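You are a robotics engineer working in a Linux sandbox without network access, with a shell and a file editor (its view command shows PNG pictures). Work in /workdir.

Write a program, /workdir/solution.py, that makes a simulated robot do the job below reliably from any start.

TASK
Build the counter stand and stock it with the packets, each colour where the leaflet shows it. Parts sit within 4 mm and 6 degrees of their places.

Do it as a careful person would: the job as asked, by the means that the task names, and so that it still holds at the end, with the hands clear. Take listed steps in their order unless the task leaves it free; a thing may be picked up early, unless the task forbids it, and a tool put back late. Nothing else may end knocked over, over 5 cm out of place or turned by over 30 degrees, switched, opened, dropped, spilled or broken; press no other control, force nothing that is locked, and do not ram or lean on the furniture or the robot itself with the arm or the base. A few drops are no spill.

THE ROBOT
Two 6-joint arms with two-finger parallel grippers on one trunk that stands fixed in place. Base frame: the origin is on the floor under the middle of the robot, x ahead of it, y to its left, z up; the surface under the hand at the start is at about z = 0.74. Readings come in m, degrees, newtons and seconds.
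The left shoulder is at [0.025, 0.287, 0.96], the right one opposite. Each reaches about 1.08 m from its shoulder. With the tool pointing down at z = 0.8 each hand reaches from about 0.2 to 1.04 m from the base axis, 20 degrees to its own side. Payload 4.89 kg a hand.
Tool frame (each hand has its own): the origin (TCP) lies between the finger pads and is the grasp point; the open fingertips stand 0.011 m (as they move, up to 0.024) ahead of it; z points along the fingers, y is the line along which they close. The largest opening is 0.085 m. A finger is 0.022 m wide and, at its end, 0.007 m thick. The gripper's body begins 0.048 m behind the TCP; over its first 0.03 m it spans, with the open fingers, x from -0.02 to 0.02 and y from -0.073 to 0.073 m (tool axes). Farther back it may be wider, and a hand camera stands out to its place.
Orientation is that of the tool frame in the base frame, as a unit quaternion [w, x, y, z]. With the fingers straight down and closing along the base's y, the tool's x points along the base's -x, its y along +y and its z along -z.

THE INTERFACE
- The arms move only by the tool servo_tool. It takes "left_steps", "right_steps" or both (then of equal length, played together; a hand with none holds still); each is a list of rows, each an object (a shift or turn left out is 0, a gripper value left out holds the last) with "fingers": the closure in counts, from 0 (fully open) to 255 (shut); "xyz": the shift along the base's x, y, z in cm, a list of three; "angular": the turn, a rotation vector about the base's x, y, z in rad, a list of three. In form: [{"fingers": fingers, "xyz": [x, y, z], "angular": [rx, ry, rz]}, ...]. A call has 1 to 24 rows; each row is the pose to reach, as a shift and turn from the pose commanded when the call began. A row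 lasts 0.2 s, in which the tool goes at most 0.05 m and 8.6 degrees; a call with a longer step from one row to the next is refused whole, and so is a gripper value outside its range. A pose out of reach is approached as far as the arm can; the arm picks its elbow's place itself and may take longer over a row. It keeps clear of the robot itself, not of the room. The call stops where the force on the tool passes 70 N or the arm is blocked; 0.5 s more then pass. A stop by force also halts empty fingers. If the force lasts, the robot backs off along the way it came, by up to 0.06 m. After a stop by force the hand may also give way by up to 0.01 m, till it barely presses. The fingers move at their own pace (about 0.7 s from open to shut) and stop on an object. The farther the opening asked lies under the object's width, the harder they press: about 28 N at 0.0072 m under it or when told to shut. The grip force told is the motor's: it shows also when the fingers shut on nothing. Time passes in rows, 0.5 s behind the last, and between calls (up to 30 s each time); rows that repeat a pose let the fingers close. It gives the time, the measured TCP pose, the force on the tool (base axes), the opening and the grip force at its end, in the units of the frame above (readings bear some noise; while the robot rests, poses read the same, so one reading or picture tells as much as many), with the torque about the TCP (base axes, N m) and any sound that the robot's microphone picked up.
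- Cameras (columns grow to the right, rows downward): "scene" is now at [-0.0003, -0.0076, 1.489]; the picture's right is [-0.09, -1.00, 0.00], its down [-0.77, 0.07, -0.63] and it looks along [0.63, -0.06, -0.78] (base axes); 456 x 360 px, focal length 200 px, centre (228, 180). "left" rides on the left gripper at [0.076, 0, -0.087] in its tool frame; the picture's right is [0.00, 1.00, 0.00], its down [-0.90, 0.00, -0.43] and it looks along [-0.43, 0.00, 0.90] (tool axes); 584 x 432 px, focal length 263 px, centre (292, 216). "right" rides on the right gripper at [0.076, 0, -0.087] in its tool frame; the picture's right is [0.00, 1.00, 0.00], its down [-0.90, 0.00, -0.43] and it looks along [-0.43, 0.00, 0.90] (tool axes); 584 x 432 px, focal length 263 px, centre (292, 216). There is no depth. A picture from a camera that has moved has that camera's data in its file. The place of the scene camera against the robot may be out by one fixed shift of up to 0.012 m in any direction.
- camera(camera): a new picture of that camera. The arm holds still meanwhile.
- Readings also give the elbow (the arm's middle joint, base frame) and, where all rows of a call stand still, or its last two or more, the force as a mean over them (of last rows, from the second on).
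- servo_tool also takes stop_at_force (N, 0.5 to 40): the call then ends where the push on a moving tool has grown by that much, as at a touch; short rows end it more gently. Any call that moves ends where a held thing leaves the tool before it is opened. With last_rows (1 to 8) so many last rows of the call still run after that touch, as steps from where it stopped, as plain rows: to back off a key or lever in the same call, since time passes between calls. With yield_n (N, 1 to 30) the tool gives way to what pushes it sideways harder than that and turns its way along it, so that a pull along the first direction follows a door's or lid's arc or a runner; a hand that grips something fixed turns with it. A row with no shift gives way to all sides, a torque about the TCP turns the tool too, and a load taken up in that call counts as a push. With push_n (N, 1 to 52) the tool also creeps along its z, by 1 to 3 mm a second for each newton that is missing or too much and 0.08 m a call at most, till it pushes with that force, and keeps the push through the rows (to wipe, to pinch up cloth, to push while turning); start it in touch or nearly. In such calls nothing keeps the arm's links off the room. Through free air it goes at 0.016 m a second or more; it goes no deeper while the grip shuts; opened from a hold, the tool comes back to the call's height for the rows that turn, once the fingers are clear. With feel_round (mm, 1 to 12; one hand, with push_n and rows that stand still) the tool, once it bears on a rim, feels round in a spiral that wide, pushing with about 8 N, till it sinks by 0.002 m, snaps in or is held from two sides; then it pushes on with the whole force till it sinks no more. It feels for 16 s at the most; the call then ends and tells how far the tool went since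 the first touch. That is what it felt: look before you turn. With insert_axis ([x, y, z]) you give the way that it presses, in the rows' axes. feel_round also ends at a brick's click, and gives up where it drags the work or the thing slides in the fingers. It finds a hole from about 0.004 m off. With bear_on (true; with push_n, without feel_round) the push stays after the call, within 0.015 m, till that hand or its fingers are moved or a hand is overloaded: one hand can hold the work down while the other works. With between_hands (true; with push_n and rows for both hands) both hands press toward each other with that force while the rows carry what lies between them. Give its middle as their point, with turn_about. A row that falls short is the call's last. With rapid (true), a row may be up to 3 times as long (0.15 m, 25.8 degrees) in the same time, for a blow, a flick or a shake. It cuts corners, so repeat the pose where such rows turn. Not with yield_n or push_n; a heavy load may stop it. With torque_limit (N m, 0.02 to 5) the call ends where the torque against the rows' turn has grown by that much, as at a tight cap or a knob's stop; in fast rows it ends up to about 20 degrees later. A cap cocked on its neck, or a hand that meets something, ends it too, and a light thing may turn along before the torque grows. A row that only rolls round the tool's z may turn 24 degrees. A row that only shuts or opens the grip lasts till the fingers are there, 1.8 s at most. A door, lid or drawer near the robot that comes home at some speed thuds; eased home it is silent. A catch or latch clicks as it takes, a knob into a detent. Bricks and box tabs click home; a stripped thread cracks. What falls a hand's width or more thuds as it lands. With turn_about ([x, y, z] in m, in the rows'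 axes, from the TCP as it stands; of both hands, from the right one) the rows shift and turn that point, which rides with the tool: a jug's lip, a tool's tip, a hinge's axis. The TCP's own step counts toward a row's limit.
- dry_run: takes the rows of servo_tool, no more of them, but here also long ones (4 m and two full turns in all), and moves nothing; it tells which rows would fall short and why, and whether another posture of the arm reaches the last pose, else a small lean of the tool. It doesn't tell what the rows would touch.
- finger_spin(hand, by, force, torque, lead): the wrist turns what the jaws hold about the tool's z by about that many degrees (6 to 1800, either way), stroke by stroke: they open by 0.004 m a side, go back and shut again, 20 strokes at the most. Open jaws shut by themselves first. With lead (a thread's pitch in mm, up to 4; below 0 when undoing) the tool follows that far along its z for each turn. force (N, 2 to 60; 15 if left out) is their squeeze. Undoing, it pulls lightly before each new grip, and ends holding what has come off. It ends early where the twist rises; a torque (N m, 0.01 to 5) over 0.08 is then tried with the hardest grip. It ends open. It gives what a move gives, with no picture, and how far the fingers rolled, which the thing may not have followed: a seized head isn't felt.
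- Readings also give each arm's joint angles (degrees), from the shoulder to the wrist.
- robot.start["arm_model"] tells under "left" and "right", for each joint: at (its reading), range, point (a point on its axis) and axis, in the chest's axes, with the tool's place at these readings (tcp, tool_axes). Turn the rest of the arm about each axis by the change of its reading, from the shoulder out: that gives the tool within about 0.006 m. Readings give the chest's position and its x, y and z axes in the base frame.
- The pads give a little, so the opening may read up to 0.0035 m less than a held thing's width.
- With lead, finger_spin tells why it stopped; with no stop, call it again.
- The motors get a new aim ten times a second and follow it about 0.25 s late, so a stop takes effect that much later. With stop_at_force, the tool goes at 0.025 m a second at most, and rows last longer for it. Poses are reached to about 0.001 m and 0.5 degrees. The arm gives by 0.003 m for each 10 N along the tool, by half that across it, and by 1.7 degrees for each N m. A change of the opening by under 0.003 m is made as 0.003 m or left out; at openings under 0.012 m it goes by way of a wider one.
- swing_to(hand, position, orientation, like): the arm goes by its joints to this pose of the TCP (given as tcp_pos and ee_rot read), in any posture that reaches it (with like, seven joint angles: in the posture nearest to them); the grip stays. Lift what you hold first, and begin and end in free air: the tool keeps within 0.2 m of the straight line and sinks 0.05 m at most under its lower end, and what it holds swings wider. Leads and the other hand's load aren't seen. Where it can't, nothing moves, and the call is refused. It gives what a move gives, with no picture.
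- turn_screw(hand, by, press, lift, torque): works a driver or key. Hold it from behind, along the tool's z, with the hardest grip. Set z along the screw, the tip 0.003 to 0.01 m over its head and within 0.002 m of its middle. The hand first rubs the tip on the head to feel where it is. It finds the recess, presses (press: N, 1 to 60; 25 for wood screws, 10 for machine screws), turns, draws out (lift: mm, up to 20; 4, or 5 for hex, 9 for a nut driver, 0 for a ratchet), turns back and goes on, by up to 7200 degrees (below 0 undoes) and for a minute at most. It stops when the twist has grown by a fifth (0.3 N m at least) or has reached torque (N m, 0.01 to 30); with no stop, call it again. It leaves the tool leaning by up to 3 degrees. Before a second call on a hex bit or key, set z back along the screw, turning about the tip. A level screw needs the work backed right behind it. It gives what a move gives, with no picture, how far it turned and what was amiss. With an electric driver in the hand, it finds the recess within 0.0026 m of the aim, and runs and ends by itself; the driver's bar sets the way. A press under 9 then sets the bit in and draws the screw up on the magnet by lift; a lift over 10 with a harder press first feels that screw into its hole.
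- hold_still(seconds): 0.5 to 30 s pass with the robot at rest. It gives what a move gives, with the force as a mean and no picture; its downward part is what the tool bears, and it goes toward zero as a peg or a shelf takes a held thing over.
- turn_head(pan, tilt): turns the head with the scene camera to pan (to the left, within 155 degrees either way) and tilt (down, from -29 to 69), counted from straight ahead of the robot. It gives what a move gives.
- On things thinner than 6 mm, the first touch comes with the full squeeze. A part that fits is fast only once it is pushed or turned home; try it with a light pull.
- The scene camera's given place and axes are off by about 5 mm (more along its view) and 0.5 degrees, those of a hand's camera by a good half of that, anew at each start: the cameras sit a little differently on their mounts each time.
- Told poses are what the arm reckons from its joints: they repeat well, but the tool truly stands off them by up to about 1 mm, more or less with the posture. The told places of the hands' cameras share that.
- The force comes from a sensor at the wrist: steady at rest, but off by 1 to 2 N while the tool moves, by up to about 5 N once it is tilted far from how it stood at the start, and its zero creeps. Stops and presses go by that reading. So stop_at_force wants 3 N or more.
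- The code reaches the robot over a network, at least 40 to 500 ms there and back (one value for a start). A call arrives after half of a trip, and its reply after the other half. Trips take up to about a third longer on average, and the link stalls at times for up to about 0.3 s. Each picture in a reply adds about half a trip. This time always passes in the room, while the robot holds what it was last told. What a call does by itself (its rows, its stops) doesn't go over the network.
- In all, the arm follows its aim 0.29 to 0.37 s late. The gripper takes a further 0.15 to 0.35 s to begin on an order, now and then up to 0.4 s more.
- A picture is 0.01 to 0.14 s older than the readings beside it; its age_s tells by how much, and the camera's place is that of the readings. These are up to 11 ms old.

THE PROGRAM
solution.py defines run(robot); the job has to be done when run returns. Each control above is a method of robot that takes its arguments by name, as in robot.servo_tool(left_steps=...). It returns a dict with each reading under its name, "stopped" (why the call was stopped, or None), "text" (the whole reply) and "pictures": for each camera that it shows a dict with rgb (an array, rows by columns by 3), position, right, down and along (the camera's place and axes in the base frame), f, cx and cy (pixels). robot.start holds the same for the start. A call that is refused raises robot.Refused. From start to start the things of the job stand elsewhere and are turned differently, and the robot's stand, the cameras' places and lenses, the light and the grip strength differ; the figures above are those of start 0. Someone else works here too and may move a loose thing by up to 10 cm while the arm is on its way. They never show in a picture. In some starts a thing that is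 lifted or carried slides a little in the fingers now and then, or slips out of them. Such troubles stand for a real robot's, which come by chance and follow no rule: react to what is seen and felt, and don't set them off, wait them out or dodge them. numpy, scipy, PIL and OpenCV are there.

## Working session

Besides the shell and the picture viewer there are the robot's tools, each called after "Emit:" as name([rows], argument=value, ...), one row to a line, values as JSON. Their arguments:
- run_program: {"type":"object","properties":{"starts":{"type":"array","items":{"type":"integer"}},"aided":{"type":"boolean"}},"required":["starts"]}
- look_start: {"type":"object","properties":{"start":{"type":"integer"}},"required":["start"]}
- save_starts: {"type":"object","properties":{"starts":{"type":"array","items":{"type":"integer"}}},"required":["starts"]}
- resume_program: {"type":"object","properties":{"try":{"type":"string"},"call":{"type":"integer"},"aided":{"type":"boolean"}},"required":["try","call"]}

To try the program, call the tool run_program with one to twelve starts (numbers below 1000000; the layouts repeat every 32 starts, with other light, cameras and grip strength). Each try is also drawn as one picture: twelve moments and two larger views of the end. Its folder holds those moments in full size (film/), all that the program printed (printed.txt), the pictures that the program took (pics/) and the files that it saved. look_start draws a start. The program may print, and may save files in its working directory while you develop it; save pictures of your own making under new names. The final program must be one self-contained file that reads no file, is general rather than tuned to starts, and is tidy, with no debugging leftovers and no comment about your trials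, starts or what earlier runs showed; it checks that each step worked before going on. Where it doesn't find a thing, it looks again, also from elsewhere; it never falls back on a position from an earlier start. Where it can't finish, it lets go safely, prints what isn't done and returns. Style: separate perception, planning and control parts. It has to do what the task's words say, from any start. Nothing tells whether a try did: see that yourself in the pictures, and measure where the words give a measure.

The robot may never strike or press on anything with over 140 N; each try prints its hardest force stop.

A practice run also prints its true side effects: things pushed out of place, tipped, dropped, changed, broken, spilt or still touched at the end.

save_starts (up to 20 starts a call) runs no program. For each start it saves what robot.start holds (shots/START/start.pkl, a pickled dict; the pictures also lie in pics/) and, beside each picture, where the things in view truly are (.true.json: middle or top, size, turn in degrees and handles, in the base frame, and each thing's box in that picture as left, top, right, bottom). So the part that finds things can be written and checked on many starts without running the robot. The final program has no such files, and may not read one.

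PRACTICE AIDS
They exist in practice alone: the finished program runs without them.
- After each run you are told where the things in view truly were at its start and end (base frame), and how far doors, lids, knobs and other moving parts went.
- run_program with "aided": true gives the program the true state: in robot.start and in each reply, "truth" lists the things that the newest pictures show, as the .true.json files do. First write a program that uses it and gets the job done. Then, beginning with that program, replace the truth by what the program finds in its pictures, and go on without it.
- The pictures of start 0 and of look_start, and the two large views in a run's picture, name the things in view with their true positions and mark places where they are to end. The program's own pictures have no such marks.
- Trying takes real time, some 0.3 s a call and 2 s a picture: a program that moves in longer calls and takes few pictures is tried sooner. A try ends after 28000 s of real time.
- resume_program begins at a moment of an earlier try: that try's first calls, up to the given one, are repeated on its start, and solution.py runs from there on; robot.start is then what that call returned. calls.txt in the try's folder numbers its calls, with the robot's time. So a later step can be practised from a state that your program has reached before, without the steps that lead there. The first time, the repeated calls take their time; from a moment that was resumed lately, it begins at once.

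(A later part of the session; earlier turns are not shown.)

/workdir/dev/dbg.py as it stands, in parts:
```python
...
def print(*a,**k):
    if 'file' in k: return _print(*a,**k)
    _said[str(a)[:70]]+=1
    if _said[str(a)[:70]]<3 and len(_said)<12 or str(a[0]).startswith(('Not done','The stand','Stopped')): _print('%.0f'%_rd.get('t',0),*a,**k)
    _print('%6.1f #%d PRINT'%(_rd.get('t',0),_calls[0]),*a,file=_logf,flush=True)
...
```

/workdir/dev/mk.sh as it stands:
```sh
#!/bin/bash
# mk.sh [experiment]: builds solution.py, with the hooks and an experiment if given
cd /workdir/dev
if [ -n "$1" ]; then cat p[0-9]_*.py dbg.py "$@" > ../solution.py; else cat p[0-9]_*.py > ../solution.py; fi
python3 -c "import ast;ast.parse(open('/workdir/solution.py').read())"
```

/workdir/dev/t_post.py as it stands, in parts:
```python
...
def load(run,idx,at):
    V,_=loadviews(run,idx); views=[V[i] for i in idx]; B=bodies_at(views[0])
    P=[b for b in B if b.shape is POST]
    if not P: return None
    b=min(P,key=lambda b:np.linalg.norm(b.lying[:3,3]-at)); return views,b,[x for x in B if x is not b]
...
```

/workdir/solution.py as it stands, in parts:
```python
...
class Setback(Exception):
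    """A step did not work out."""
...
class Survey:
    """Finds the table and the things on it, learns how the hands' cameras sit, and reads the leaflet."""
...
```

```bash
cd /workdir/dev; cat t_fin.py; python3 t_fin.py 038; python3 - <<'E'
import json
for t in json.load(open('/workdir/shots/0/pics/000_scene.true.json'))['things']:
    if t['name']!='shop packet': print(t)
print(t)
print([k for k in json.load(open('/workdir/shots/0/pics/000_scene.true.json'))])
E
cat p2_shapes.py
```

```text
import glob,cv2,sys,numpy as np
ims=[]
for d in sorted(glob.glob('/workdir/runs/%s*'%sys.argv[1])):
    f=sorted(glob.glob(d+'/pics/*.png'),key=lambda s:int(s.split('/')[-1].split('_')[0]))[-1]
    im=cv2.imread(f)[::-1,::-1][40:400,92:492].copy(); im=cv2.resize(im,None,fx=.8,fy=.8,interpolation=cv2.INTER_AREA)
    cv2.putText(im,d.split('start')[-1],(3,14),0,.5,(0,255,255)); ims.append(im)
c=5 if len(ims)<=10 else 6
h,w=ims[0].shape[:2]; M=np.zeros((h*((len(ims)+c-1)//c),w*c,3),np.uint8)
for i,im in enumerate(ims): M[i//c*h:i//c*h+h,i%c*w:i%c*w+w]=im
cv2.imwrite('/workdir/dev/a.png',M)
{'name': 'stand base', 'centre': [0.655, -0.115, 0.761], 'size': [0.266, 0.27, 0.042], 'yaw': -90.0, 'tilt': 0, 'foot_top_z': [0.74, 0.782], 'box': [209, 146, 270, 195]}
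{'name': 'stepped side', 'centre': [0.629, 0.338, 0.791], 'size': [0.006, 0.152, 0.095], 'yaw': -93.0, 'tilt': 0, 'foot_top_z': [0.744, 0.839], 'box': [135, 158, 146, 193]}
{'name': 'pocket shelf', 'centre': [0.682, 0.211, 0.751], 'size': [0.254, 0.074, 0.015], 'yaw': -3.0, 'tilt': 0, 'foot_top_z': [0.744, 0.759], 'box': [159, 152, 181, 192]}
{'name': 'sign post', 'centre': [0.779, 0.329, 0.81], 'size': [0.012, 0.012, 0.133], 'yaw': -93.0, 'tilt': 0, 'foot_top_z': [0.744, 0.877], 'box': [142, 142, 150, 157]}
{'name': 'stepped side', 'centre': [0.627, 0.298, 0.791], 'size': [0.006, 0.152, 0.095], 'yaw': -93.0, 'tilt': 0, 'foot_top_z': [0.744, 0.839], 'box': [145, 158, 155, 193]}
{'name': 'pocket shelf', 'centre': [0.676, 0.108, 0.751], 'size': [0.254, 0.074, 0.015], 'yaw': -3.0, 'tilt': 0, 'foot_top_z': [0.744, 0.759], 'box': [182, 151, 201, 191]}
{'name': 'sign post', 'centre': [0.777, 0.289, 0.81], 'size': [0.012, 0.012, 0.133], 'yaw': -93.0, 'tilt': 0, 'foot_top_z': [0.744, 0.877]}
{'name': 'header sign', 'centre': [0.805, -0.415, 0.774], 'size': [0.22, 0.014, 0.06], 'yaw': -90.0, 'tilt': 0, 'foot_top_z': [0.744, 0.804], 'box': [268, 136, 311, 147]}
{'name': 'shop packet', 'centre': [0.647, -0.33, 0.753], 'size': [0.058, 0.06, 0.017], 'yaw': -90.0, 'tilt': 0, 'foot_top_z': [0.744, 0.761], 'box': [275, 163, 287, 172]}
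['time_s', 'things']


# =====================================================================================
# The parts. Each frame has z up and, in the finished stand, x pointing to the back.
# =====================================================================================

def hues(colours):
    """ln(red / green) and ln(green / blue)."""
    r, g, b = np.moveaxis(np.log(np.maximum(colours, 0) + 6), -1, 0)
    return r - g, g - b


@dataclass(frozen=True)
class Tint:
    """A kind of colour: the ranges of both hues, its darkest level, and the level from which it bleaches."""
    red: tuple
    yellow: tuple
    darkest: float = 30
    bleached: float = 999

    def __call__(self, colours):
        """How well each colour fits, from 0 to 1."""
        share = np.clip((colours.max(-1) - self.darkest) / 15, 0, 1)
        for value, (low, high) in zip(hues(colours), (self.red, self.yellow)):
            share = share * np.clip(0.5 + np.minimum(value - low, high - value) / 0.05, 0, 1)
        return np.maximum(share, np.clip((colours.min(-1) - self.bleached) / 10, 0, 1))


WOOD = Tint((-0.02, 0.45), (0.25, 0.9))
CREAM = Tint((0.0, 0.15), (0.085, 0.24), darkest=70, bleached=222)
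CRIMSON = Tint((0.36, 1.3), (-0.36, 0.1))
PINK = Tint((0.42, 1.4), (-0.65, -0.17))
GREEN = Tint((-1.3, -0.3), (0.22, 0.9))
WHITE = Tint((-0.06, 0.09), (-0.05, 0.15), darkest=70, bleached=222)
PURPLE = Tint((0.2, 0.5), (-0.65, -0.3))
TABLE_GREEN = Tint((-0.25, -0.1), (0.08, 0.24))
TABLE_HUES = np.array([-0.147, 0.145])

WOOD_LIGHT = np.array([1.0, 0.0, -0.5])
CREAM_LIGHT = np.array([0.15, 0.3, 0.55])


def block(x0, x1, y0, y1, z0, z1):
    """A box given in mm, as its lowest and highest corner in m."""
    return np.sort(np.array([[x0, y0, z0], [x1, y1, z1]], float), axis=0) * MM


def within(points, boxes, margin=0.0):
    if not len(boxes):
        return np.zeros(len(points), bool)
    spots = points[:, None, :]
    return ((spots > boxes[:, 0] - margin) & (spots < boxes[:, 1] + margin)).all(2).any(1)


def lattice(low, high, step):
    """Points that fill a box, corners included, at most a step apart."""
    counts = np.ceil((high - low) / step).astype(int) + 1
    return np.array(list(product(*(np.linspace(a, b, n) for a, b, n in zip(low, high, counts)))))


class Shape:
    """Boxes, holes and upright cylinders of one tint, with sample points along their edges.

    With light, the upper face at each edge is brighter, in that mix of the colour channels,
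    than what lies beside it. Without, only the outline counts. Boxes of film show no edges
    and hide nothing. The shape is the same after a turn of period degrees about z.
    """

    def __init__(self, name, tint=None, solids=(), holes=(), rods=(), rings=(), film=(), light=None, period=360):
        self.name, self.tint, self.light, self.period = name, tint, light, period
        self.solids = np.array(solids).reshape(-1, 2, 3)
        self.holes = np.array(holes).reshape(-1, 2, 3)
        self.rods = np.array(rods, float).reshape(-1, 5) * MM
        self.opaque = np.concatenate([self.solids, self._rod_boxes(0.7)])
        self.blocks = np.concatenate([self.solids, self._rod_boxes(0.9), np.reshape(film, (-1, 2, 3))])
        self.bounds = np.array([self.blocks[:, 0].min(0), self.blocks[:, 1].max(0)])
        self.middle = self.bounds.mean(0)
        if tint is not None:
            samples = self._creases() + [sample for ring in rings for sample in self._ring(*ring)]
            self.creases = np.array(samples).reshape(-1, 4, 3)
            self.skin = np.concatenate([lattice(*corners, 0.012) for corners in self.blocks])

    def _rod_boxes(self, share):
        return np.reshape([[[x - share * r, y - share * r, z0], [x + share * r, y + share * r, z1]]
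                           for x, y, r, z0, z1 in self.rods], (-1, 2, 3))

    def _filled(self, points):
        return within(points, self.solids) & ~within(points, self.holes)

    def _creases(self):
        """(point, tangent, face normal, face normal) along every outer edge of the boxes."""
        axes, samples = np.eye(3), {}
        signs = list(product((-1, 1), repeat=2))
        for corners, along in product(np.concatenate([self.solids, self.holes]), range(3)):
            a, b = [k for k in (2, 1, 0) if k != along]
            low, high = corners[:, along]
            count = round(2.5 * np.sqrt((high - low) / MM))
            for i, j in product((0, 1), repeat=2):
                points = np.zeros((count, 3))
                points[:, along] = low + (high - low) * (np.arange(count) + 2) / (count + 3)
                points[:, a], points[:, b] = corners[i, a], corners[j, b]
                filled = np.array([self._filled(points + 1e-4 * (s * axes[a] + t * axes[b]))
                                   for s, t in signs]).T
                for point, quadrants in zip(points, filled):
                    if quadrants.sum() == 1:
                        s, t = signs[quadrants.argmax()]
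                        key = (along, *np.round(point / 2e-4))
                        samples[key] = point, axes[along], -s * axes[a], -t * axes[b]
        return list(samples.values())

    @staticmethod
    def _ring(x, y, z, radius, outward):
        angles = np.linspace(0, 2 * np.pi, max(12, round(4 * radius)), endpoint=False)
        rays = np.c_[np.cos(angles), np.sin(angles), np.zeros(len(angles))]
        return [((np.array([x, y, z]) + radius * ray) * MM, np.cross(UP, ray), UP, outward * ray)
                for ray in rays]

    def edges(self, eye, up):
        """Points, tangents and outward directions of the edges that face the eye."""
        points, tangents, first, second = self.creases.transpose(1, 0, 2)
        sight = unit(eye - points)
        facing = (sight * first).sum(1), (sight * second).sum(1)
        both = (facing[0] > 0.03) & (facing[1] > 0.03)
        leads = np.where(both, first @ up > second @ up, facing[0] > facing[1])
        lit = (np.maximum(first @ up, second @ up) > 0.7) & (np.where(leads, *facing) > 0.2)
        keep = np.where(both, lit & (self.light is not None), np.maximum(*facing) > 0.12)
        groups = [(points[keep], tangents[keep], np.where(leads[:, None], second, first)[keep])]
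        for x, y, radius, z0, z1 in self.rods:
            heights = np.arange(z0 + 0.002, z1 - 0.001, 0.003)
            to_eye = np.array([eye[0] - x, eye[1] - y, 0.0])
            distance = np.linalg.norm(to_eye)
            near = radius / max(distance, radius)
            for side in (-1, 1) if near < 0.35 else ():
                ray = (near * to_eye + side * np.sqrt(1 - near ** 2) * np.cross(UP, to_eye)) / distance
                line = np.array([x, y, 0.0]) + radius * ray + heights[:, None] * UP
                groups.append((line, np.tile(UP, (len(line), 1)), np.tile(ray, (len(line), 1))))
        return [np.concatenate(column) for column in zip(*groups)]

    def edge_strength(self, points, colours):
        """How strongly each row of colours, taken half a pixel apart, steps off the shape."""
        steps = colours[:, :-2] - colours[:, 2:]
        if self.light is not None:
            return dot(steps, self.light(points).reshape(-1, 1, 3))
        share = np.pad(self.tint(colours), ((0, 0), (3, 3)), mode="edge")
        gate = share[:, :-8] * (1 if len(self.rods) else 1 - share[:, 8:])
        return 0.7 * np.linalg.norm(steps, axis=2) * cv2.dilate(gate.astype(np.float32), np.ones((1, 5)))


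class Packet(Shape):
    """A ring biscuit in clear film, with a round sticker that is brighter than the rest in that mix."""

    def __init__(self, colour, tint, mix):
        self.mix = np.array(mix)
        super().__init__(f"{colour} packet", tint, rings=[(0, 0, 17, 13, 1)], light=lambda _: self.mix, period=180,
                         film=[block(-30, 30, -29, 29, 6.5, 10.5), block(-15, 15, -15, 15, 0, 17)])


class PalePacket(Packet):
    """Its sticker may look lighter or darker than the biscuit, or the same; so the biscuit's outline counts too."""

    def edges(self, eye, up):
        rays = self.creases[:, 3]
        hubs = 0.0108 * rays + 0.0085 * UP
        sight = unit(eye - hubs)
        outward = unit(rays * sight[:, 2:] - UP * dot(rays, sight)[:, None]) * np.sign(eye[2])
        outline = hubs + 0.0082 * outward, np.cross(sight, outward), outward
        return [np.concatenate(column) for column in zip(super().edges(eye, up), outline)]

    def edge_strength(self, points, colours):
        return 0.5 * np.linalg.norm(colours[:, :-2] - colours[:, 2:], axis=2)


def pocket_row(x, bottom, floor, top):
    walls = block(x - 37, x + 37, -107, 107, bottom, top)
    return walls, [block(x - 33, x + 33, y - 33, y + 33, floor, top) for y in (-70, 0, 70)]


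def base_shape():
    walls, pockets = pocket_row(-94, 12, 13, 24)
    slots = [block(-27.55, 73.55, y - 3.55, y + 3.55, 0, 12.6) for y in (-117, 117)]
    return Shape("base", WOOD, [block(-135, 135, -133, 133, 0, 12.6), walls], pockets + slots,
                 rods=[(119.6, y, 12, 13, 41.5) for y in (-85, 85)],
                 rings=[(119.6, y, 41.5, r, s) for y in (-85, 85) for r, s in ((12, 1), (6.6, -1))],
                 light=lambda p: np.where((p[:, 2:] > 0.014) & (p[:, :1] < 0), CREAM_LIGHT, WOOD_LIGHT))


def shelf_shape():
    walls, pockets = pocket_row(0, 0, 5, 15)
    ears = [block(-20, 20, 107 * s, 127 * s, 0, 12) for s in (-1, 1)]
    slots = [block(-10.8, 10.8, 113.2 * s, 120.8 * s, 0, 12) for s in (-1, 1)]
    return Shape("shelf", CREAM, [walls] + ears, pockets + slots,
                 light=lambda _: CREAM_LIGHT, period=180)


BASE, SHELF = base_shape(), shelf_shape()
BASE_RIMS = Shape("rims", solids=[block(-135, 135, 116 * s, 134 * s, 0, 13) for s in (-1, 1)])
SIDE = Shape("side", CRIMSON, [block(-50, 50, -3, 3, 0, 11), block(-76, 2, -3, 3, 11, 46),
                               block(2, 76, -3, 3, 11, 81), block(-49, -29, -3, 3, 46, 60),
                               block(29, 49, -3, 3, 81, 95)])
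POST = Shape("post", WOOD, rods=[(0, 0, 6, 0, 115), (0, 0, 4, 115, 132)], rings=[(0, 0, 132, 3, 1)], period=0)
HEADER = Shape("header", CRIMSON, [block(-7, 7, -110, 110, 0, 60)], period=180)
PACKETS = (Packet("green", GREEN, (-1, 1, 0)), PalePacket("white", WHITE, (0.3, 0.4, 0.3)),
           Packet("pink", PINK, (0.7, -0.7, 0)))


def resting(shape, axis, *angles):
    """The shape's poses after these turns, resting on z = 0 with its middle over the origin."""
    poses = [turn(axis, angle) @ shift(*-shape.middle) for angle in angles]
    return [moved(pose, z=-apply(pose, shape.skin)[:, 2].min()) for pose in poses]


def look_alikes(shape):
    """The turns about its middle after which the shape is easily mistaken for itself."""
    turns = {BASE: [turn("z", angle) for angle in (90, 180, 270)]}
    turns |= dict.fromkeys((SHELF, POST, HEADER), [turn("x", 180)])
    return [shift(*shape.middle) @ turned @ shift(*-shape.middle) for turned in turns.get(shape, ())]


RESTS = {shape: resting(shape, "x", 0) for shape in (SHELF, *PACKETS)} | {
    SIDE: resting(SIDE, "x", 90, -90), POST: resting(POST, "x", 90),
    HEADER: resting(HEADER, "y", 0, 90, -90) + resting(HEADER, "x", 90, -90)}


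def tray_shape(x, y):
    rims = [block(s * x, s * (x - 6), -y, y, 0, 14) for s in (-1, 1)]
    rims += [block(-x, x, s * y, s * (y - 6), 0, 14) for s in (-1, 1)]
    return Shape("tray", solids=[block(-x, x, -y, y, 0, 3.5)] + rims)


TRAY_FLOOR = TABLE + 0.0037
PARTS_TRAY, PACKET_TRAY = tray_shape(154, 162), tray_shape(158, 134)
HOLDERS = {SIDE: Shape("rack", solids=[block(-57, 57, 4 * s, 10 * s, 0, 11) for s in (-1, 1)]),
           POST: Shape("holder", solids=[block(-13, 13, -13, 13, 0, 22)]),
           HEADER: Shape("holder", solids=[block(8 * s, 17 * s, -118, 118, 0, 10) for s in (-1, 1)])}
LEAFLET = Shape("leaflet", solids=[block(0, 120, -220, 220, 0, 305)])
UNKNOWN = Shape("things not yet seen", solids=[block(0, 800, 0, 1230, 0, 145), block(640, 800, 0, 600, 0, 280)])
ROOM = Shape("room", solids=[block(-30, 830, -30, 2200, -200, 0), block(790, 1000, -200, 2200, 0, 1200),
                             block(-400, 1000, -200, 10, 0, 1200)])
TRUNK = Shape("trunk", solids=[block(-300, 180, -600, 600, 0, 820), block(-20, 140, -500, 500, 820, 1030)])


@dataclass(frozen=True, eq=False)
class Place:
    """Where a part belongs on the base, how far it is slid down into its seat, and onto which parts."""
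    name: str
    shape: Shape
    pose: np.ndarray
    depth: float
    supports: tuple = ()

    def seats(self):
        """The part's poses on the base that all come to the same."""
        return [self.pose @ turn("z", angle) for angle in range(0, 360, self.shape.period or 30)]

    def seat_like(self, pose):
        return min(self.seats(), key=lambda seat: gap(seat, pose)[1])

    def holds(self, pose):
        """Whether a thing with this pose on the base is in the place."""
        offset = inverse(self.seat_like(pose)) @ pose
        if self.shape in PACKETS:
            return (np.abs(offset[:3, 3]) < (0.0055, 0.0055, 0.003)).all()
        straight = lean_of(offset) < 4 if self.shape is POST else gap(offset, np.eye(4))[1] < 3
        return straight and np.linalg.norm(offset[:3, 3]) < 0.0035


SIDES = tuple(Place(f"{name} side", SIDE, shift(0.023, y, 0.0016), 0.011)
              for name, y in (("right", -0.117), ("left", 0.117)))
SHELVES = tuple(Place(f"{name} shelf", SHELF, shift(x, 0, z), 0.014, SIDES)
                for name, x, z in (("lower", -0.016, 0.0476), ("upper", 0.062, 0.0826)))
POSTS = tuple(Place(f"{name} post", POST, shift(0.1196, y, 0.0126), 0.029)
              for name, y in (("right", -0.085), ("left", 0.085)))
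SIGN = Place("header", HEADER, shift(0.1196, 0, 0.1276), 0.018, POSTS)
ASSEMBLY = (*SIDES, *SHELVES, *POSTS, SIGN)


def pockets(rows):
    """The places of the packets, from the right, given their shapes in rows from the front and from the left."""
    levels = (("front", -0.094, 0.0126, 0.0114), ("middle", -0.016, 0.0526, 0.01), ("back", 0.062, 0.0876, 0.01))
    return [Place(f"{row[index].name} at the {level} {column}", row[index], shift(x, y, z), depth)
            for index, column, y in ((2, "right", -0.07), (1, "centre", 0), (0, "left", 0.07))
            for (level, x, z, depth), row in zip(levels, rows)]
```

View /workdir/dev/a.png

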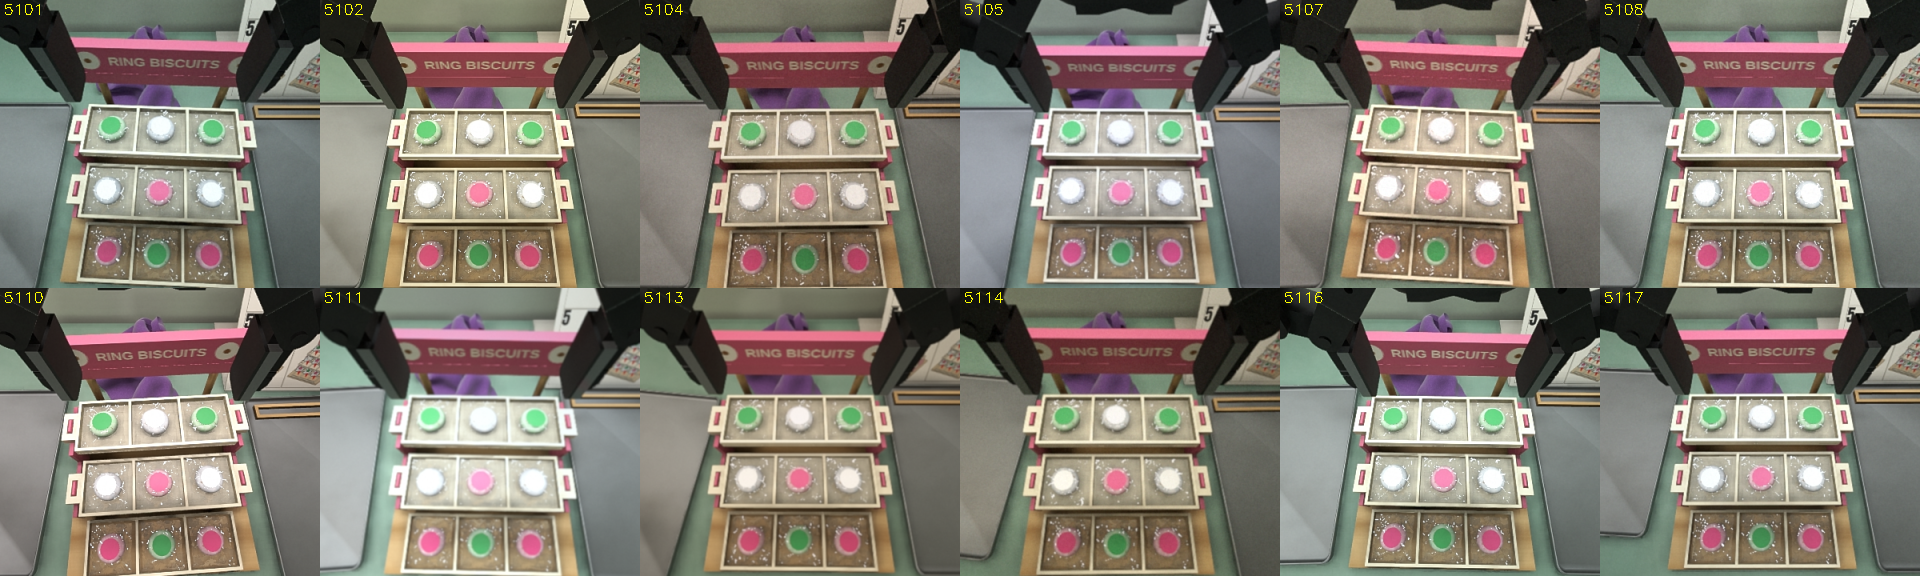

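View /workdir/runs/038_start5110/film.png

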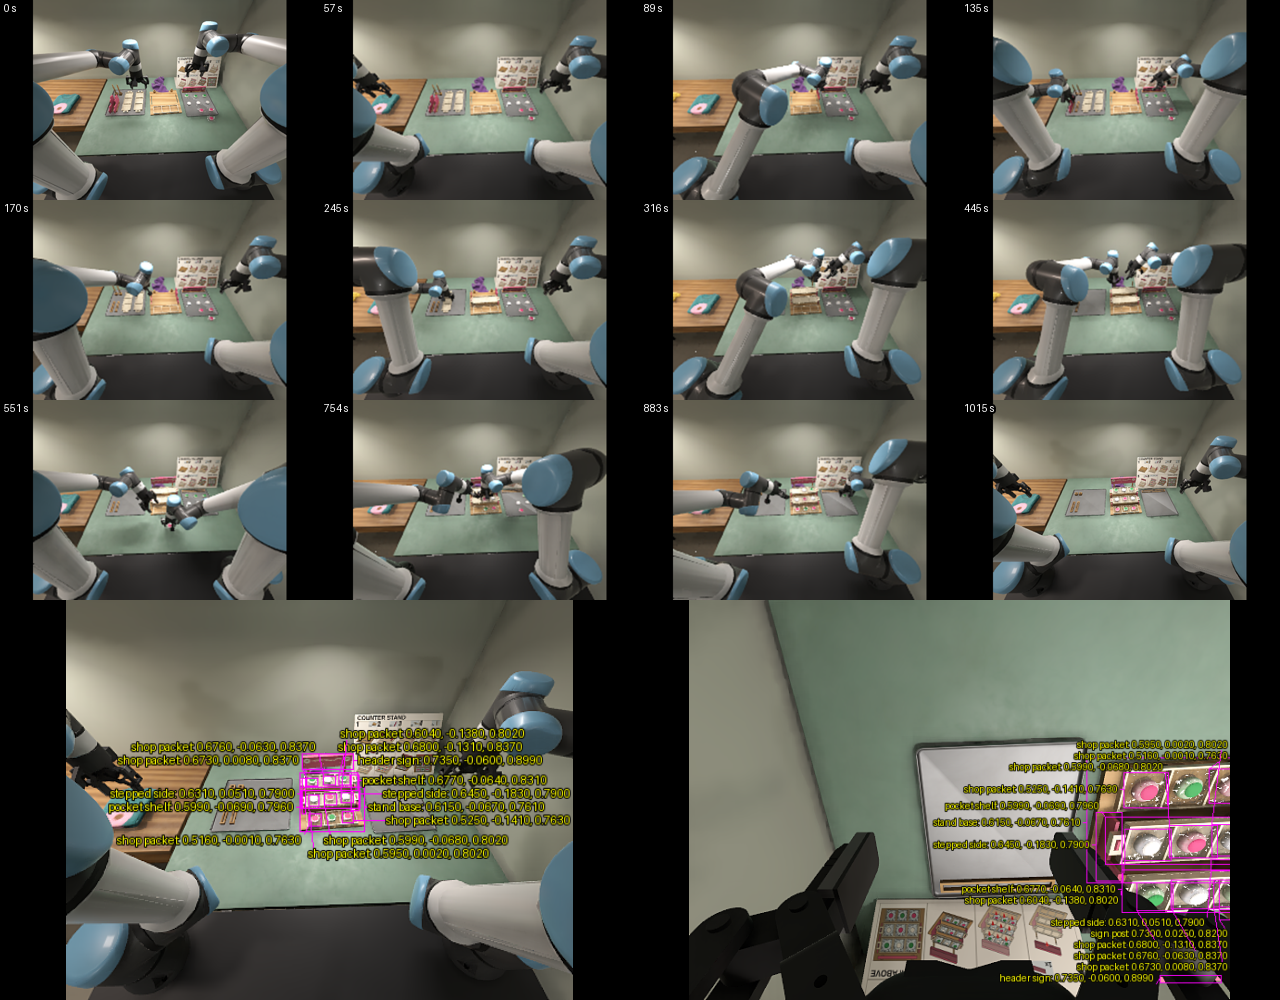

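```bash
cd /workdir; grep -n -i -B12 -A8 "limit\|stopped.*70" runs/038_start5110/calls.txt | cut -c1-260 | head -80; head -5 runs/038_start5110/calls.txt | cut -c1-300; grep -h -o -iE "(sound|heard)[^;]*" runs/03[3-7]*/log.txt | sed 's/[0-9.]\+/N/g' | sort | uniq -c | sort -rn | head
```

```text
1 2.4 s servo_tool
2 2.5 s camera
3 4.4 s servo_tool
4 4.5 s camera
5 6.9 s servo_tool
      1 heard: thud stopped in row N (right hand): the held thing left the tool
```

```bash
cd /workdir; awk '$2>300 && $2<440' runs/038_start5110/calls.txt | awk '{printf "%s:%s%s ", $1,$2,($4=="camera"?"*":"")}'; echo; python3 - <<'E'
import glob,json
for f in sorted(glob.glob('/workdir/runs/038_start5110/pics/*.json')):
    if f.endswith('.true.json'): continue
    d=json.load(open(f)); n=int(f.split('/')[-1].split('_')[0])
    if 45<n<80: print(f.split('/')[-1], {k:d[k] for k in d if k in('position','time_s','t')})
print(d)
E
```

```text
155:301.4 156:306.1 157:307.3 158:311.6 159:311.7* 160:311.8* 161:316.4 162:316.4* 163:316.6* 164:318.1 165:323.5 166:325.3 167:326.4 168:328.0 169:330.0 170:330.1* 171:330.2* 172:334.8 173:334.9* 174:339.0 175:339.1* 176:343.2 177:343.3* 178:344.6 179:348.3 180:349.9 181:351.8 182:356.3 183:357.7 184:357.8* 185:359.1 186:360.3 187:365.5 188:365.6* 189:365.7* 190:368.4 191:368.6* 192:368.7* 193:370.0 194:370.1* 195:370.3* 196:371.6 197:373.2 198:374.4 199:376.5 200:377.6 201:380.9 202:382.1 203:384.2 204:385.4 205:387.6 206:388.7 207:391.3 208:392.7 209:394.6 210:399.8 211:402.1 212:402.2* 213:406.3 214:406.4* 215:411.4 216:411.5* 217:412.7 218:416.5 219:418.1 220:420.1 221:420.2* 222:421.6 223:425.7 224:426.9 225:431.2 226:431.3* 227:431.5* 228:436.0 229:436.1* 230:436.2* 231:437.7 
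047_left.json {'position': [0.4917, 0.3526, 0.9196]}
053_left.json {'position': [0.5654, -0.1873, 0.9437]}
054_right.json {'position': [0.6414, -0.4048, 0.9386]}
056_left.json {'position': [0.5665, -0.1857, 0.8985]}
057_right.json {'position': [0.6413, -0.405, 0.9386]}
066_left.json {'position': [0.5666, -0.185, 0.9494]}
067_right.json {'position': [0.6412, -0.405, 0.9386]}
069_left.json {'position': [0.498, 0.371, 1.021]}
073_left.json {'position': [0.6537, 0.3713, 1.0211]}
077_left.json {'position': [0.5089, 0.3921, 0.9683]}
{'position': [0.5476, -0.0668, 1.1], 'right': [0.0021, 1.0, -0.003], 'down': [0.9177, -0.0008, 0.3974], 'along': [0.3974, -0.0036, -0.9177], 'f': 262.9, 'cx': 292.0, 'cy': 216.0, 'age_s': 0.086}
```

```bash
cd /workdir; python3 - <<'E'
import glob,json,cv2,numpy as np
ims=[]
for f in sorted(glob.glob('/workdir/runs/038_start5110/pics/*.png')):
    n=int(f.split('/')[-1].split('_')[0])
    if 170<=n<=236:
        d=json.load(open(f[:-4]+'.json')); print(f.split('/')[-1],d['position'],d['along'])
        im=cv2.imread(f)[::-1,::-1].copy(); im=cv2.resize(im,None,fx=.66,fy=.66,interpolation=cv2.INTER_AREA); cv2.putText(im,f.split('/')[-1],(3,14),0,.5,(0,255,255)); ims.append(im)
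c=5;h,w=ims[0].shape[:2]; M=np.zeros((h*((len(ims)+c-1)//c),w*c,3),np.uint8)
for i,im in enumerate(ims): M[i//c*h:i//c*h+h,i%c*w:i%c*w+w]=im
cv2.imwrite('/workdir/dev/a.png',M)
E
```

```text
173_left.png [0.56, 0.3537, 1.0201] [0.7226, 0.0007, -0.6913]
175_left.png [0.7197, 0.5141, 1.0195] [0.0025, -0.7258, -0.688]
177_left.png [0.6377, 0.3055, 0.9797] [0.5475, 0.3176, -0.7742]
183_left.png [0.6402, 0.3069, 0.9483] [0.5458, 0.3249, -0.7723]
188_left.png [0.6433, -0.1504, 1.0499] [0.6407, 0.0407, -0.7667]
189_right.png [0.7396, -0.3672, 0.9793] [-0.0002, 0.8947, -0.4466]
192_left.png [0.6472, -0.1506, 0.9614] [0.6341, 0.0409, -0.7722]
193_right.png [0.7395, -0.3673, 0.9794] [0.0001, 0.8947, -0.4467]
200_left.png [0.6458, -0.1492, 0.9893] [0.6407, 0.033, -0.7671]
201_right.png [0.7395, -0.3673, 0.9794] [0.0002, 0.8947, -0.4467]
204_left.png [0.5599, 0.3931, 1.0202] [0.7224, -0.0015, -0.6915]
206_left.png [0.719, 0.554, 1.0204] [0.0069, -0.7266, -0.687]
208_left.png [0.6433, 0.3934, 0.9989] [0.4335, 0.0026, -0.9011]
216_left.png [0.6468, 0.3943, 0.9772] [0.4363, -0.0006, -0.8999]
220_left.png [0.6389, 0.3942, 0.9978] [0.4634, 0.0015, -0.8862]
221_right.png [0.7236, 0.1166, 0.9977] [-0.0016, 0.8951, -0.4458]
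223_left.png [0.6331, 0.3941, 0.9538] [0.5057, 0.0001, -0.8627]
224_right.png [0.7237, 0.1163, 0.9977] [-0.0013, 0.8951, -0.4458]
226_left.png [0.6376, 0.394, 0.9558] [0.4827, 0.0007, -0.8758]
227_right.png [0.7237, 0.1163, 0.9977] [-0.0013, 0.8952, -0.4457]
```

View /workdir/dev/a.png

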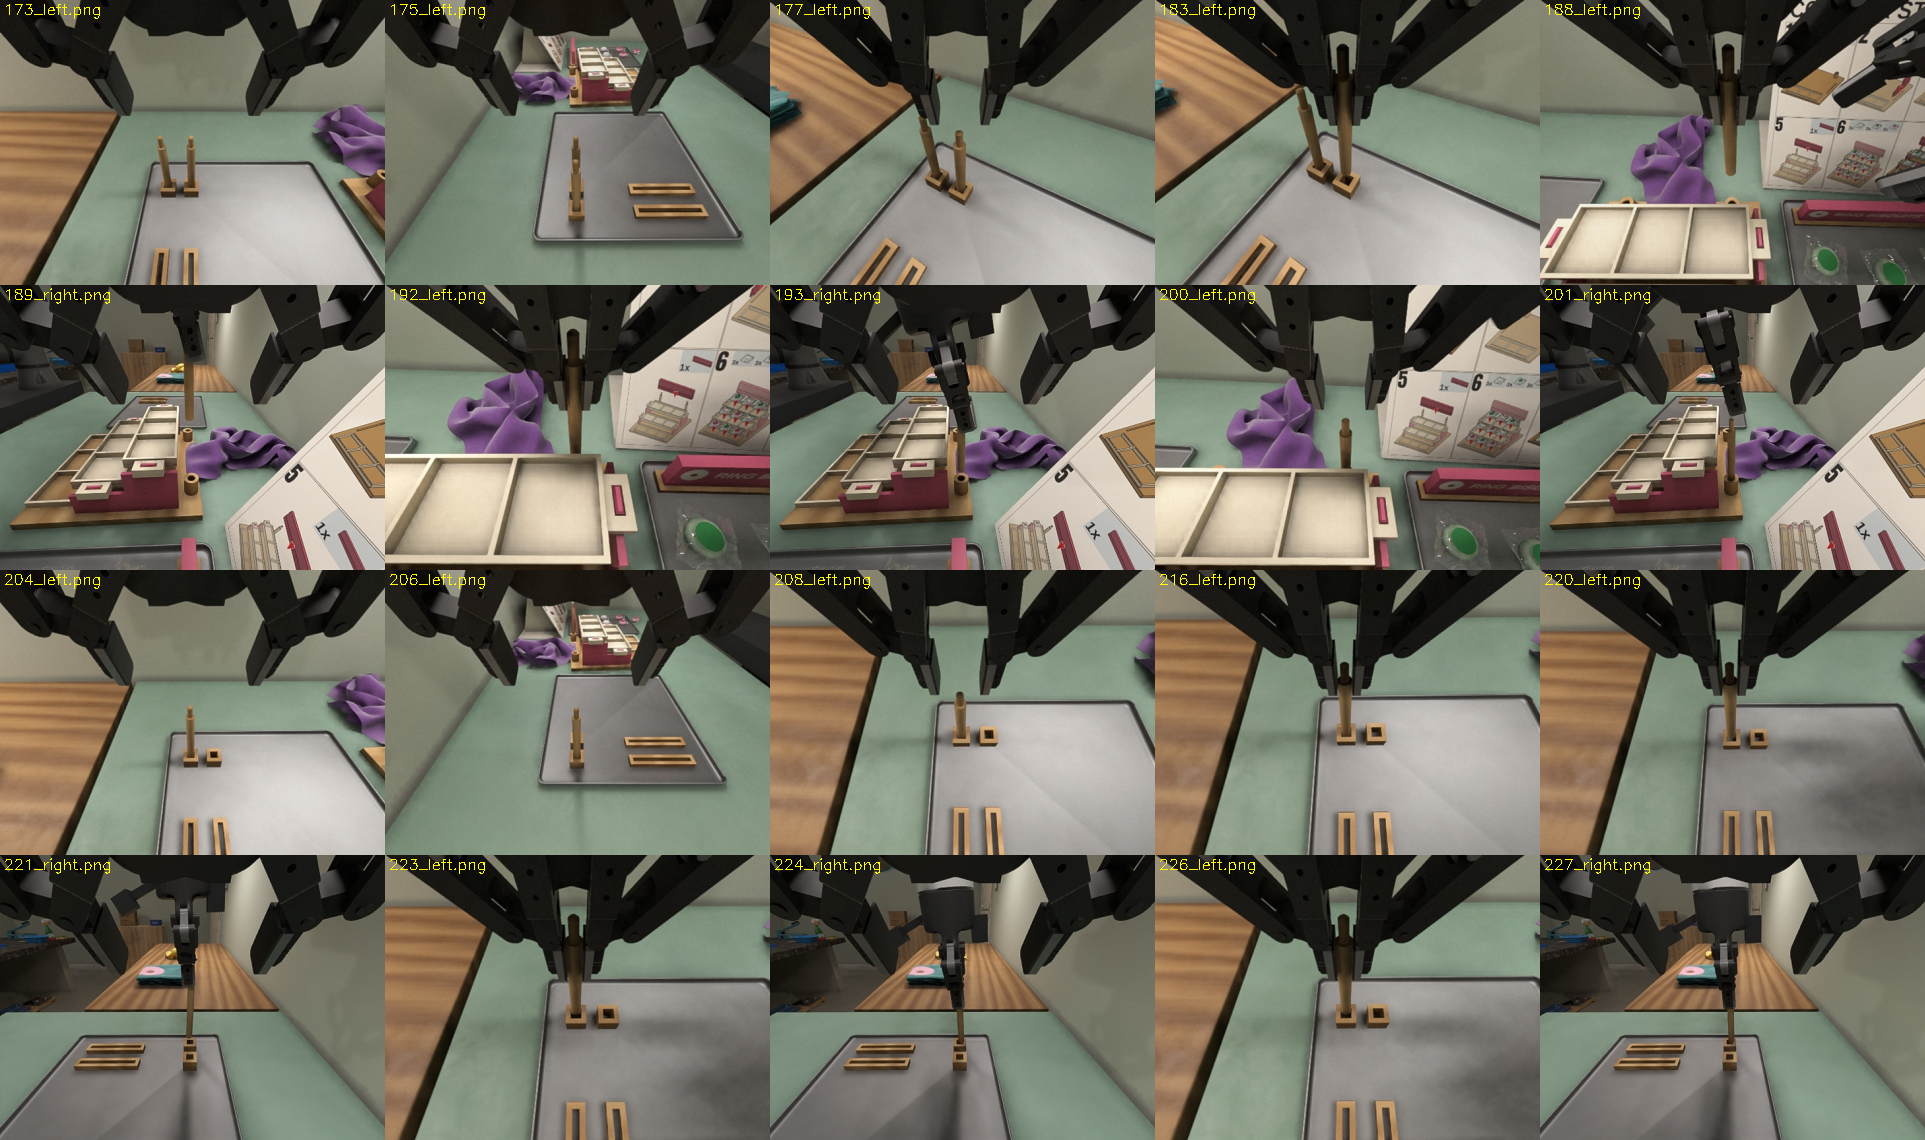

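```bash
cd /workdir/dev; cp ../solution.py bak28/solution_clean.py; cat e0.py; echo ---; cat e_head.py; cat > e_asm.py <<'E'
def _enough(self): raise Setback("enough")
Survey.read_leaflet=_enough
E
cat e0.py e_asm.py > e_a.py; ./mk.sh e_a.py
```

```text
---

import random as _random
_D=dict(armed=False,rng=None,todo=None)
_lu=Builder.line_up
def _lu2(self,target,depth):
    if _D['rng'] is None:
        r=_D['rng']=_random.Random(str(self.crew.robot.start['left_tcp_pos'])+str(self.crew.robot.start['pictures']['scene']['rgb'].sum()))
        _D['todo']={6}
    k=len(self.scene.mounted)
    if k in _D['todo']: _D['todo'].discard(k); _D['armed']=self.hand
    try: return _lu(self,target,depth)
    finally: _D['armed']=False
Builder.line_up=_lu2
def _servo(s,**kw):
    h=_D['armed']; key=h and h.name+'_steps'
    _calls[0]+=1
    if h and key in kw and len(kw[key])>7:
        _D['armed']=False; rows=kw[key]; k=_D['rng'].randrange(0,len(rows)-2)
        rows=[dict(r,**({'fingers':counts_for(h.opening+.02)} if i>=k else {})) for i,r in enumerate(rows[:k+4])]
        s.r.servo_tool(**{key:rows}); _calls[0]+=1
        s.last=s.r.servo_tool(**{key:[{'fingers':255 if h.load.shape not in PACKETS else 99}]}); s.last['stopped']='dropped on purpose'
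        log('DROP',h.load.shape.name)
    else: s.last=s.r.servo_tool(**kw)
    _rd['t']=s.last['t']
    return s.last
_Robot.servo_tool=_servo
def _enough(self): raise Setback('enough')
Survey.read_leaflet=_enough
```

Emit:
run_program(starts=[5110,5101,5114])

```text
start 5110: the program ran to its end; ended at 498 s after 262 calls; force stops 0; side effects: none; picture: runs/039_start5110/film.png
truly, at the start (base frame, m): stand base middle [0.615, -0.067, 0.761], turned -87.0 degrees; stepped side middle [0.57, 0.393, 0.791], turned -90.0 degrees; pocket shelf middle [0.631, 0.269, 0.751], turned 0.0 degrees; sign post middle [0.72, 0.394, 0.81], turned -90.0 degrees; stepped side middle [0.57, 0.353, 0.791], turned -90.0 degrees; pocket shelf middle [0.632, 0.166, 0.751], turned 0.0 degrees; sign post middle [0.72, 0.354, 0.81], turned -90.0 degrees; header sign middle [0.742, -0.365, 0.774], turned -88.0 degrees; shop packet middle [0.506, -0.459, 0.753], turned -93.0 degrees; shop packet middle [0.677, -0.283, 0.753], turned -107.0 degrees; shop packet middle [0.502, -0.374, 0.753], turned -83.0 degrees; shop packet middle [0.588, -0.456, 0.753], turned -93.0 degrees; shop packet middle [0.423, -0.433, 0.749], turned -4.0 degrees; shop packet middle [0.584, -0.371, 0.753], turned -83.0 degrees; shop packet middle [0.67, -0.453, 0.753], turned -93.0 degrees; shop packet middle [0.581, -0.286, 0.753], turned -88.0 degrees
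truly, at the end (base frame, m): stand base middle [0.615, -0.068, 0.761], turned -87.0 degrees; stepped side middle [0.631, 0.05, 0.79], turned -87.0 degrees; pocket shelf middle [0.677, -0.064, 0.831], turned -86.0 degrees; sign post middle [0.729, 0.025, 0.82], turned -87.0 degrees; stepped side middle [0.646, -0.183, 0.79], turned -87.0 degrees; pocket shelf middle [0.599, -0.069, 0.796], turned -86.0 degrees; sign post middle [0.74, -0.146, 0.82], turned -116.0 degrees; header sign middle [0.734, -0.06, 0.899], turned -86.0 degrees; shop packet middle [0.677, -0.283, 0.753], turned -107.0 degrees; shop packet middle [0.502, -0.374, 0.753], turned -83.0 degrees; shop packet middle [0.588, -0.456, 0.753], turned -93.0 degrees; shop packet middle [0.584, -0.371, 0.753], turned -83.0 degrees; shop packet middle [0.67, -0.453, 0.753], turned -93.0 degrees; shop packet middle [0.581, -0.286, 0.753], turned -88.0 degrees; shop packet middle [0.666, -0.368, 0.753], turned -83.0 degrees; napkin middle [0.858, -0.026, 0.761], its own corners [[0.965, -0.065, 0.741], [0.916, 0.037, 0.741], [0.891, 0.049, 0.741], [0.735, -0.119, 0.755]], 26% lying open
246 upper shelf: the shelf slipped out of the left hand
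497 Stopped: enough.
497 Not done: packets

start 5101: the program ran to its end; ended at 462 s after 224 calls; force stops 0; side effects: none; picture: runs/039_start5101/film.png
truly, at the start (base frame, m): stand base middle [0.662, -0.12, 0.761], turned -92.0 degrees; stepped side middle [0.61, 0.337, 0.791], turned -90.0 degrees; pocket shelf middle [0.67, 0.213, 0.751], turned 0.0 degrees; sign post middle [0.76, 0.337, 0.81], turned -90.0 degrees; stepped side middle [0.61, 0.297, 0.791], turned -90.0 degrees; pocket shelf middle [0.67, 0.11, 0.751], turned 0.0 degrees; sign post middle [0.76, 0.297, 0.81], turned -90.0 degrees; header sign middle [0.805, -0.415, 0.774], turned -90.0 degrees; shop packet middle [0.439, -0.333, 0.749], turned -64.0 degrees; shop packet middle [0.729, -0.317, 0.753], turned 114.0 degrees; shop packet middle [0.479, -0.526, 0.749], turned -5.0 degrees; shop packet middle [0.647, -0.5, 0.753], turned -95.0 degrees; shop packet middle [0.565, -0.33, 0.753], turned -90.0 degrees; shop packet middle [0.647, -0.415, 0.753], turned -85.0 degrees; shop packet middle [0.729, -0.5, 0.753], turned -95.0 degrees; shop packet middle [0.647, -0.33, 0.753], turned -90.0 degrees
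truly, at the end (base frame, m): stand base middle [0.662, -0.12, 0.761], turned -92.0 degrees; stepped side middle [0.69, -0.004, 0.79], turned -92.0 degrees; pocket shelf middle [0.725, -0.123, 0.831], turned -92.0 degrees; sign post middle [0.785, -0.039, 0.82], turned -93.0 degrees; stepped side middle [0.682, -0.238, 0.79], turned -92.0 degrees; pocket shelf middle [0.647, -0.12, 0.796], turned 88.0 degrees; sign post middle [0.779, -0.209, 0.82], turned -32.0 degrees; header sign middle [0.781, -0.123, 0.899], turned -92.0 degrees; shop packet middle [0.439, -0.333, 0.749], turned -64.0 degrees; shop packet middle [0.729, -0.317, 0.753], turned 114.0 degrees; shop packet middle [0.647, -0.5, 0.753], turned -95.0 degrees; shop packet middle [0.565, -0.33, 0.753], turned -90.0 degrees; shop packet middle [0.647, -0.415, 0.753], turned -85.0 degrees; shop packet middle [0.729, -0.5, 0.753], turned -95.0 degrees; shop packet middle [0.647, -0.33, 0.753], turned -90.0 degrees; shop packet middle [0.729, -0.415, 0.753], turned -85.0 degrees
313 right post: the post has slid too far in the fingers
461 Stopped: enough.
461 Not done: packets

start 5114: the program ran to its end; ended at 586 s after 290 calls; force stops 0; side effects: none; picture: runs/039_start5114/film.png
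truly, at the start (base frame, m): stand base middle [0.705, -0.015, 0.761], turned -90.0 degrees; stepped side middle [0.711, 0.441, 0.791], turned -96.0 degrees; pocket shelf middle [0.758, 0.311, 0.751], turned -6.0 degrees; sign post middle [0.86, 0.425, 0.81], turned -96.0 degrees; stepped side middle [0.707, 0.401, 0.791], turned -96.0 degrees; pocket shelf middle [0.747, 0.209, 0.751], turned -6.0 degrees; sign post middle [0.856, 0.386, 0.81], turned -96.0 degrees; header sign middle [0.84, -0.314, 0.774], turned -89.0 degrees; shop packet middle [0.601, -0.402, 0.753], turned -94.0 degrees; shop packet middle [0.762, -0.23, 0.753], turned -89.0 degrees; shop packet middle [0.6, -0.317, 0.753], turned -84.0 degrees; shop packet middle [0.679, -0.421, 0.753], turned 178.0 degrees; shop packet middle [0.513, -0.255, 0.75], turned -70.0 degrees; shop packet middle [0.682, -0.316, 0.753], turned -84.0 degrees; shop packet middle [0.765, -0.4, 0.753], turned -94.0 degrees; shop packet middle [0.68, -0.231, 0.753], turned -89.0 degrees
truly, at the end (base frame, m): stand base middle [0.705, -0.015, 0.761], turned -90.0 degrees; stepped side middle [0.728, 0.102, 0.79], turned -90.0 degrees; pocket shelf middle [0.767, -0.016, 0.831], turned -90.0 degrees; sign post middle [0.825, 0.07, 0.82], turned -97.0 degrees; stepped side middle [0.728, -0.132, 0.79], turned -90.0 degrees; pocket shelf middle [0.689, -0.016, 0.796], turned -90.0 degrees; sign post middle [0.824, -0.1, 0.82], turned -141.0 degrees; header sign middle [0.824, -0.015, 0.899], turned -90.0 degrees; shop packet middle [0.762, -0.23, 0.753], turned -89.0 degrees; shop packet middle [0.6, -0.317, 0.753], turned -84.0 degrees; shop packet middle [0.513, -0.256, 0.75], turned -70.0 degrees; shop packet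 middle [0.682, -0.316, 0.753], turned -84.0 degrees; shop packet middle [0.68, -0.231, 0.753], turned -89.0 degrees; shop packet middle [0.764, -0.315, 0.753], turned -84.0 degrees; napkin middle [0.958, 0.024, 0.761], its own corners [[1.065, -0.015, 0.741], [1.016, 0.087, 0.741], [0.992, 0.093, 0.741], [0.833, -0.068, 0.756]], 26% lying open; shop packet tray middle [0.71, -0.316, 0.747], turned -89.0 degrees
329 right post: the post has slid too far in the fingers
388 right post: the post has slid too far in the fingers
585 Stopped: enough.
585 Not done: packets
```

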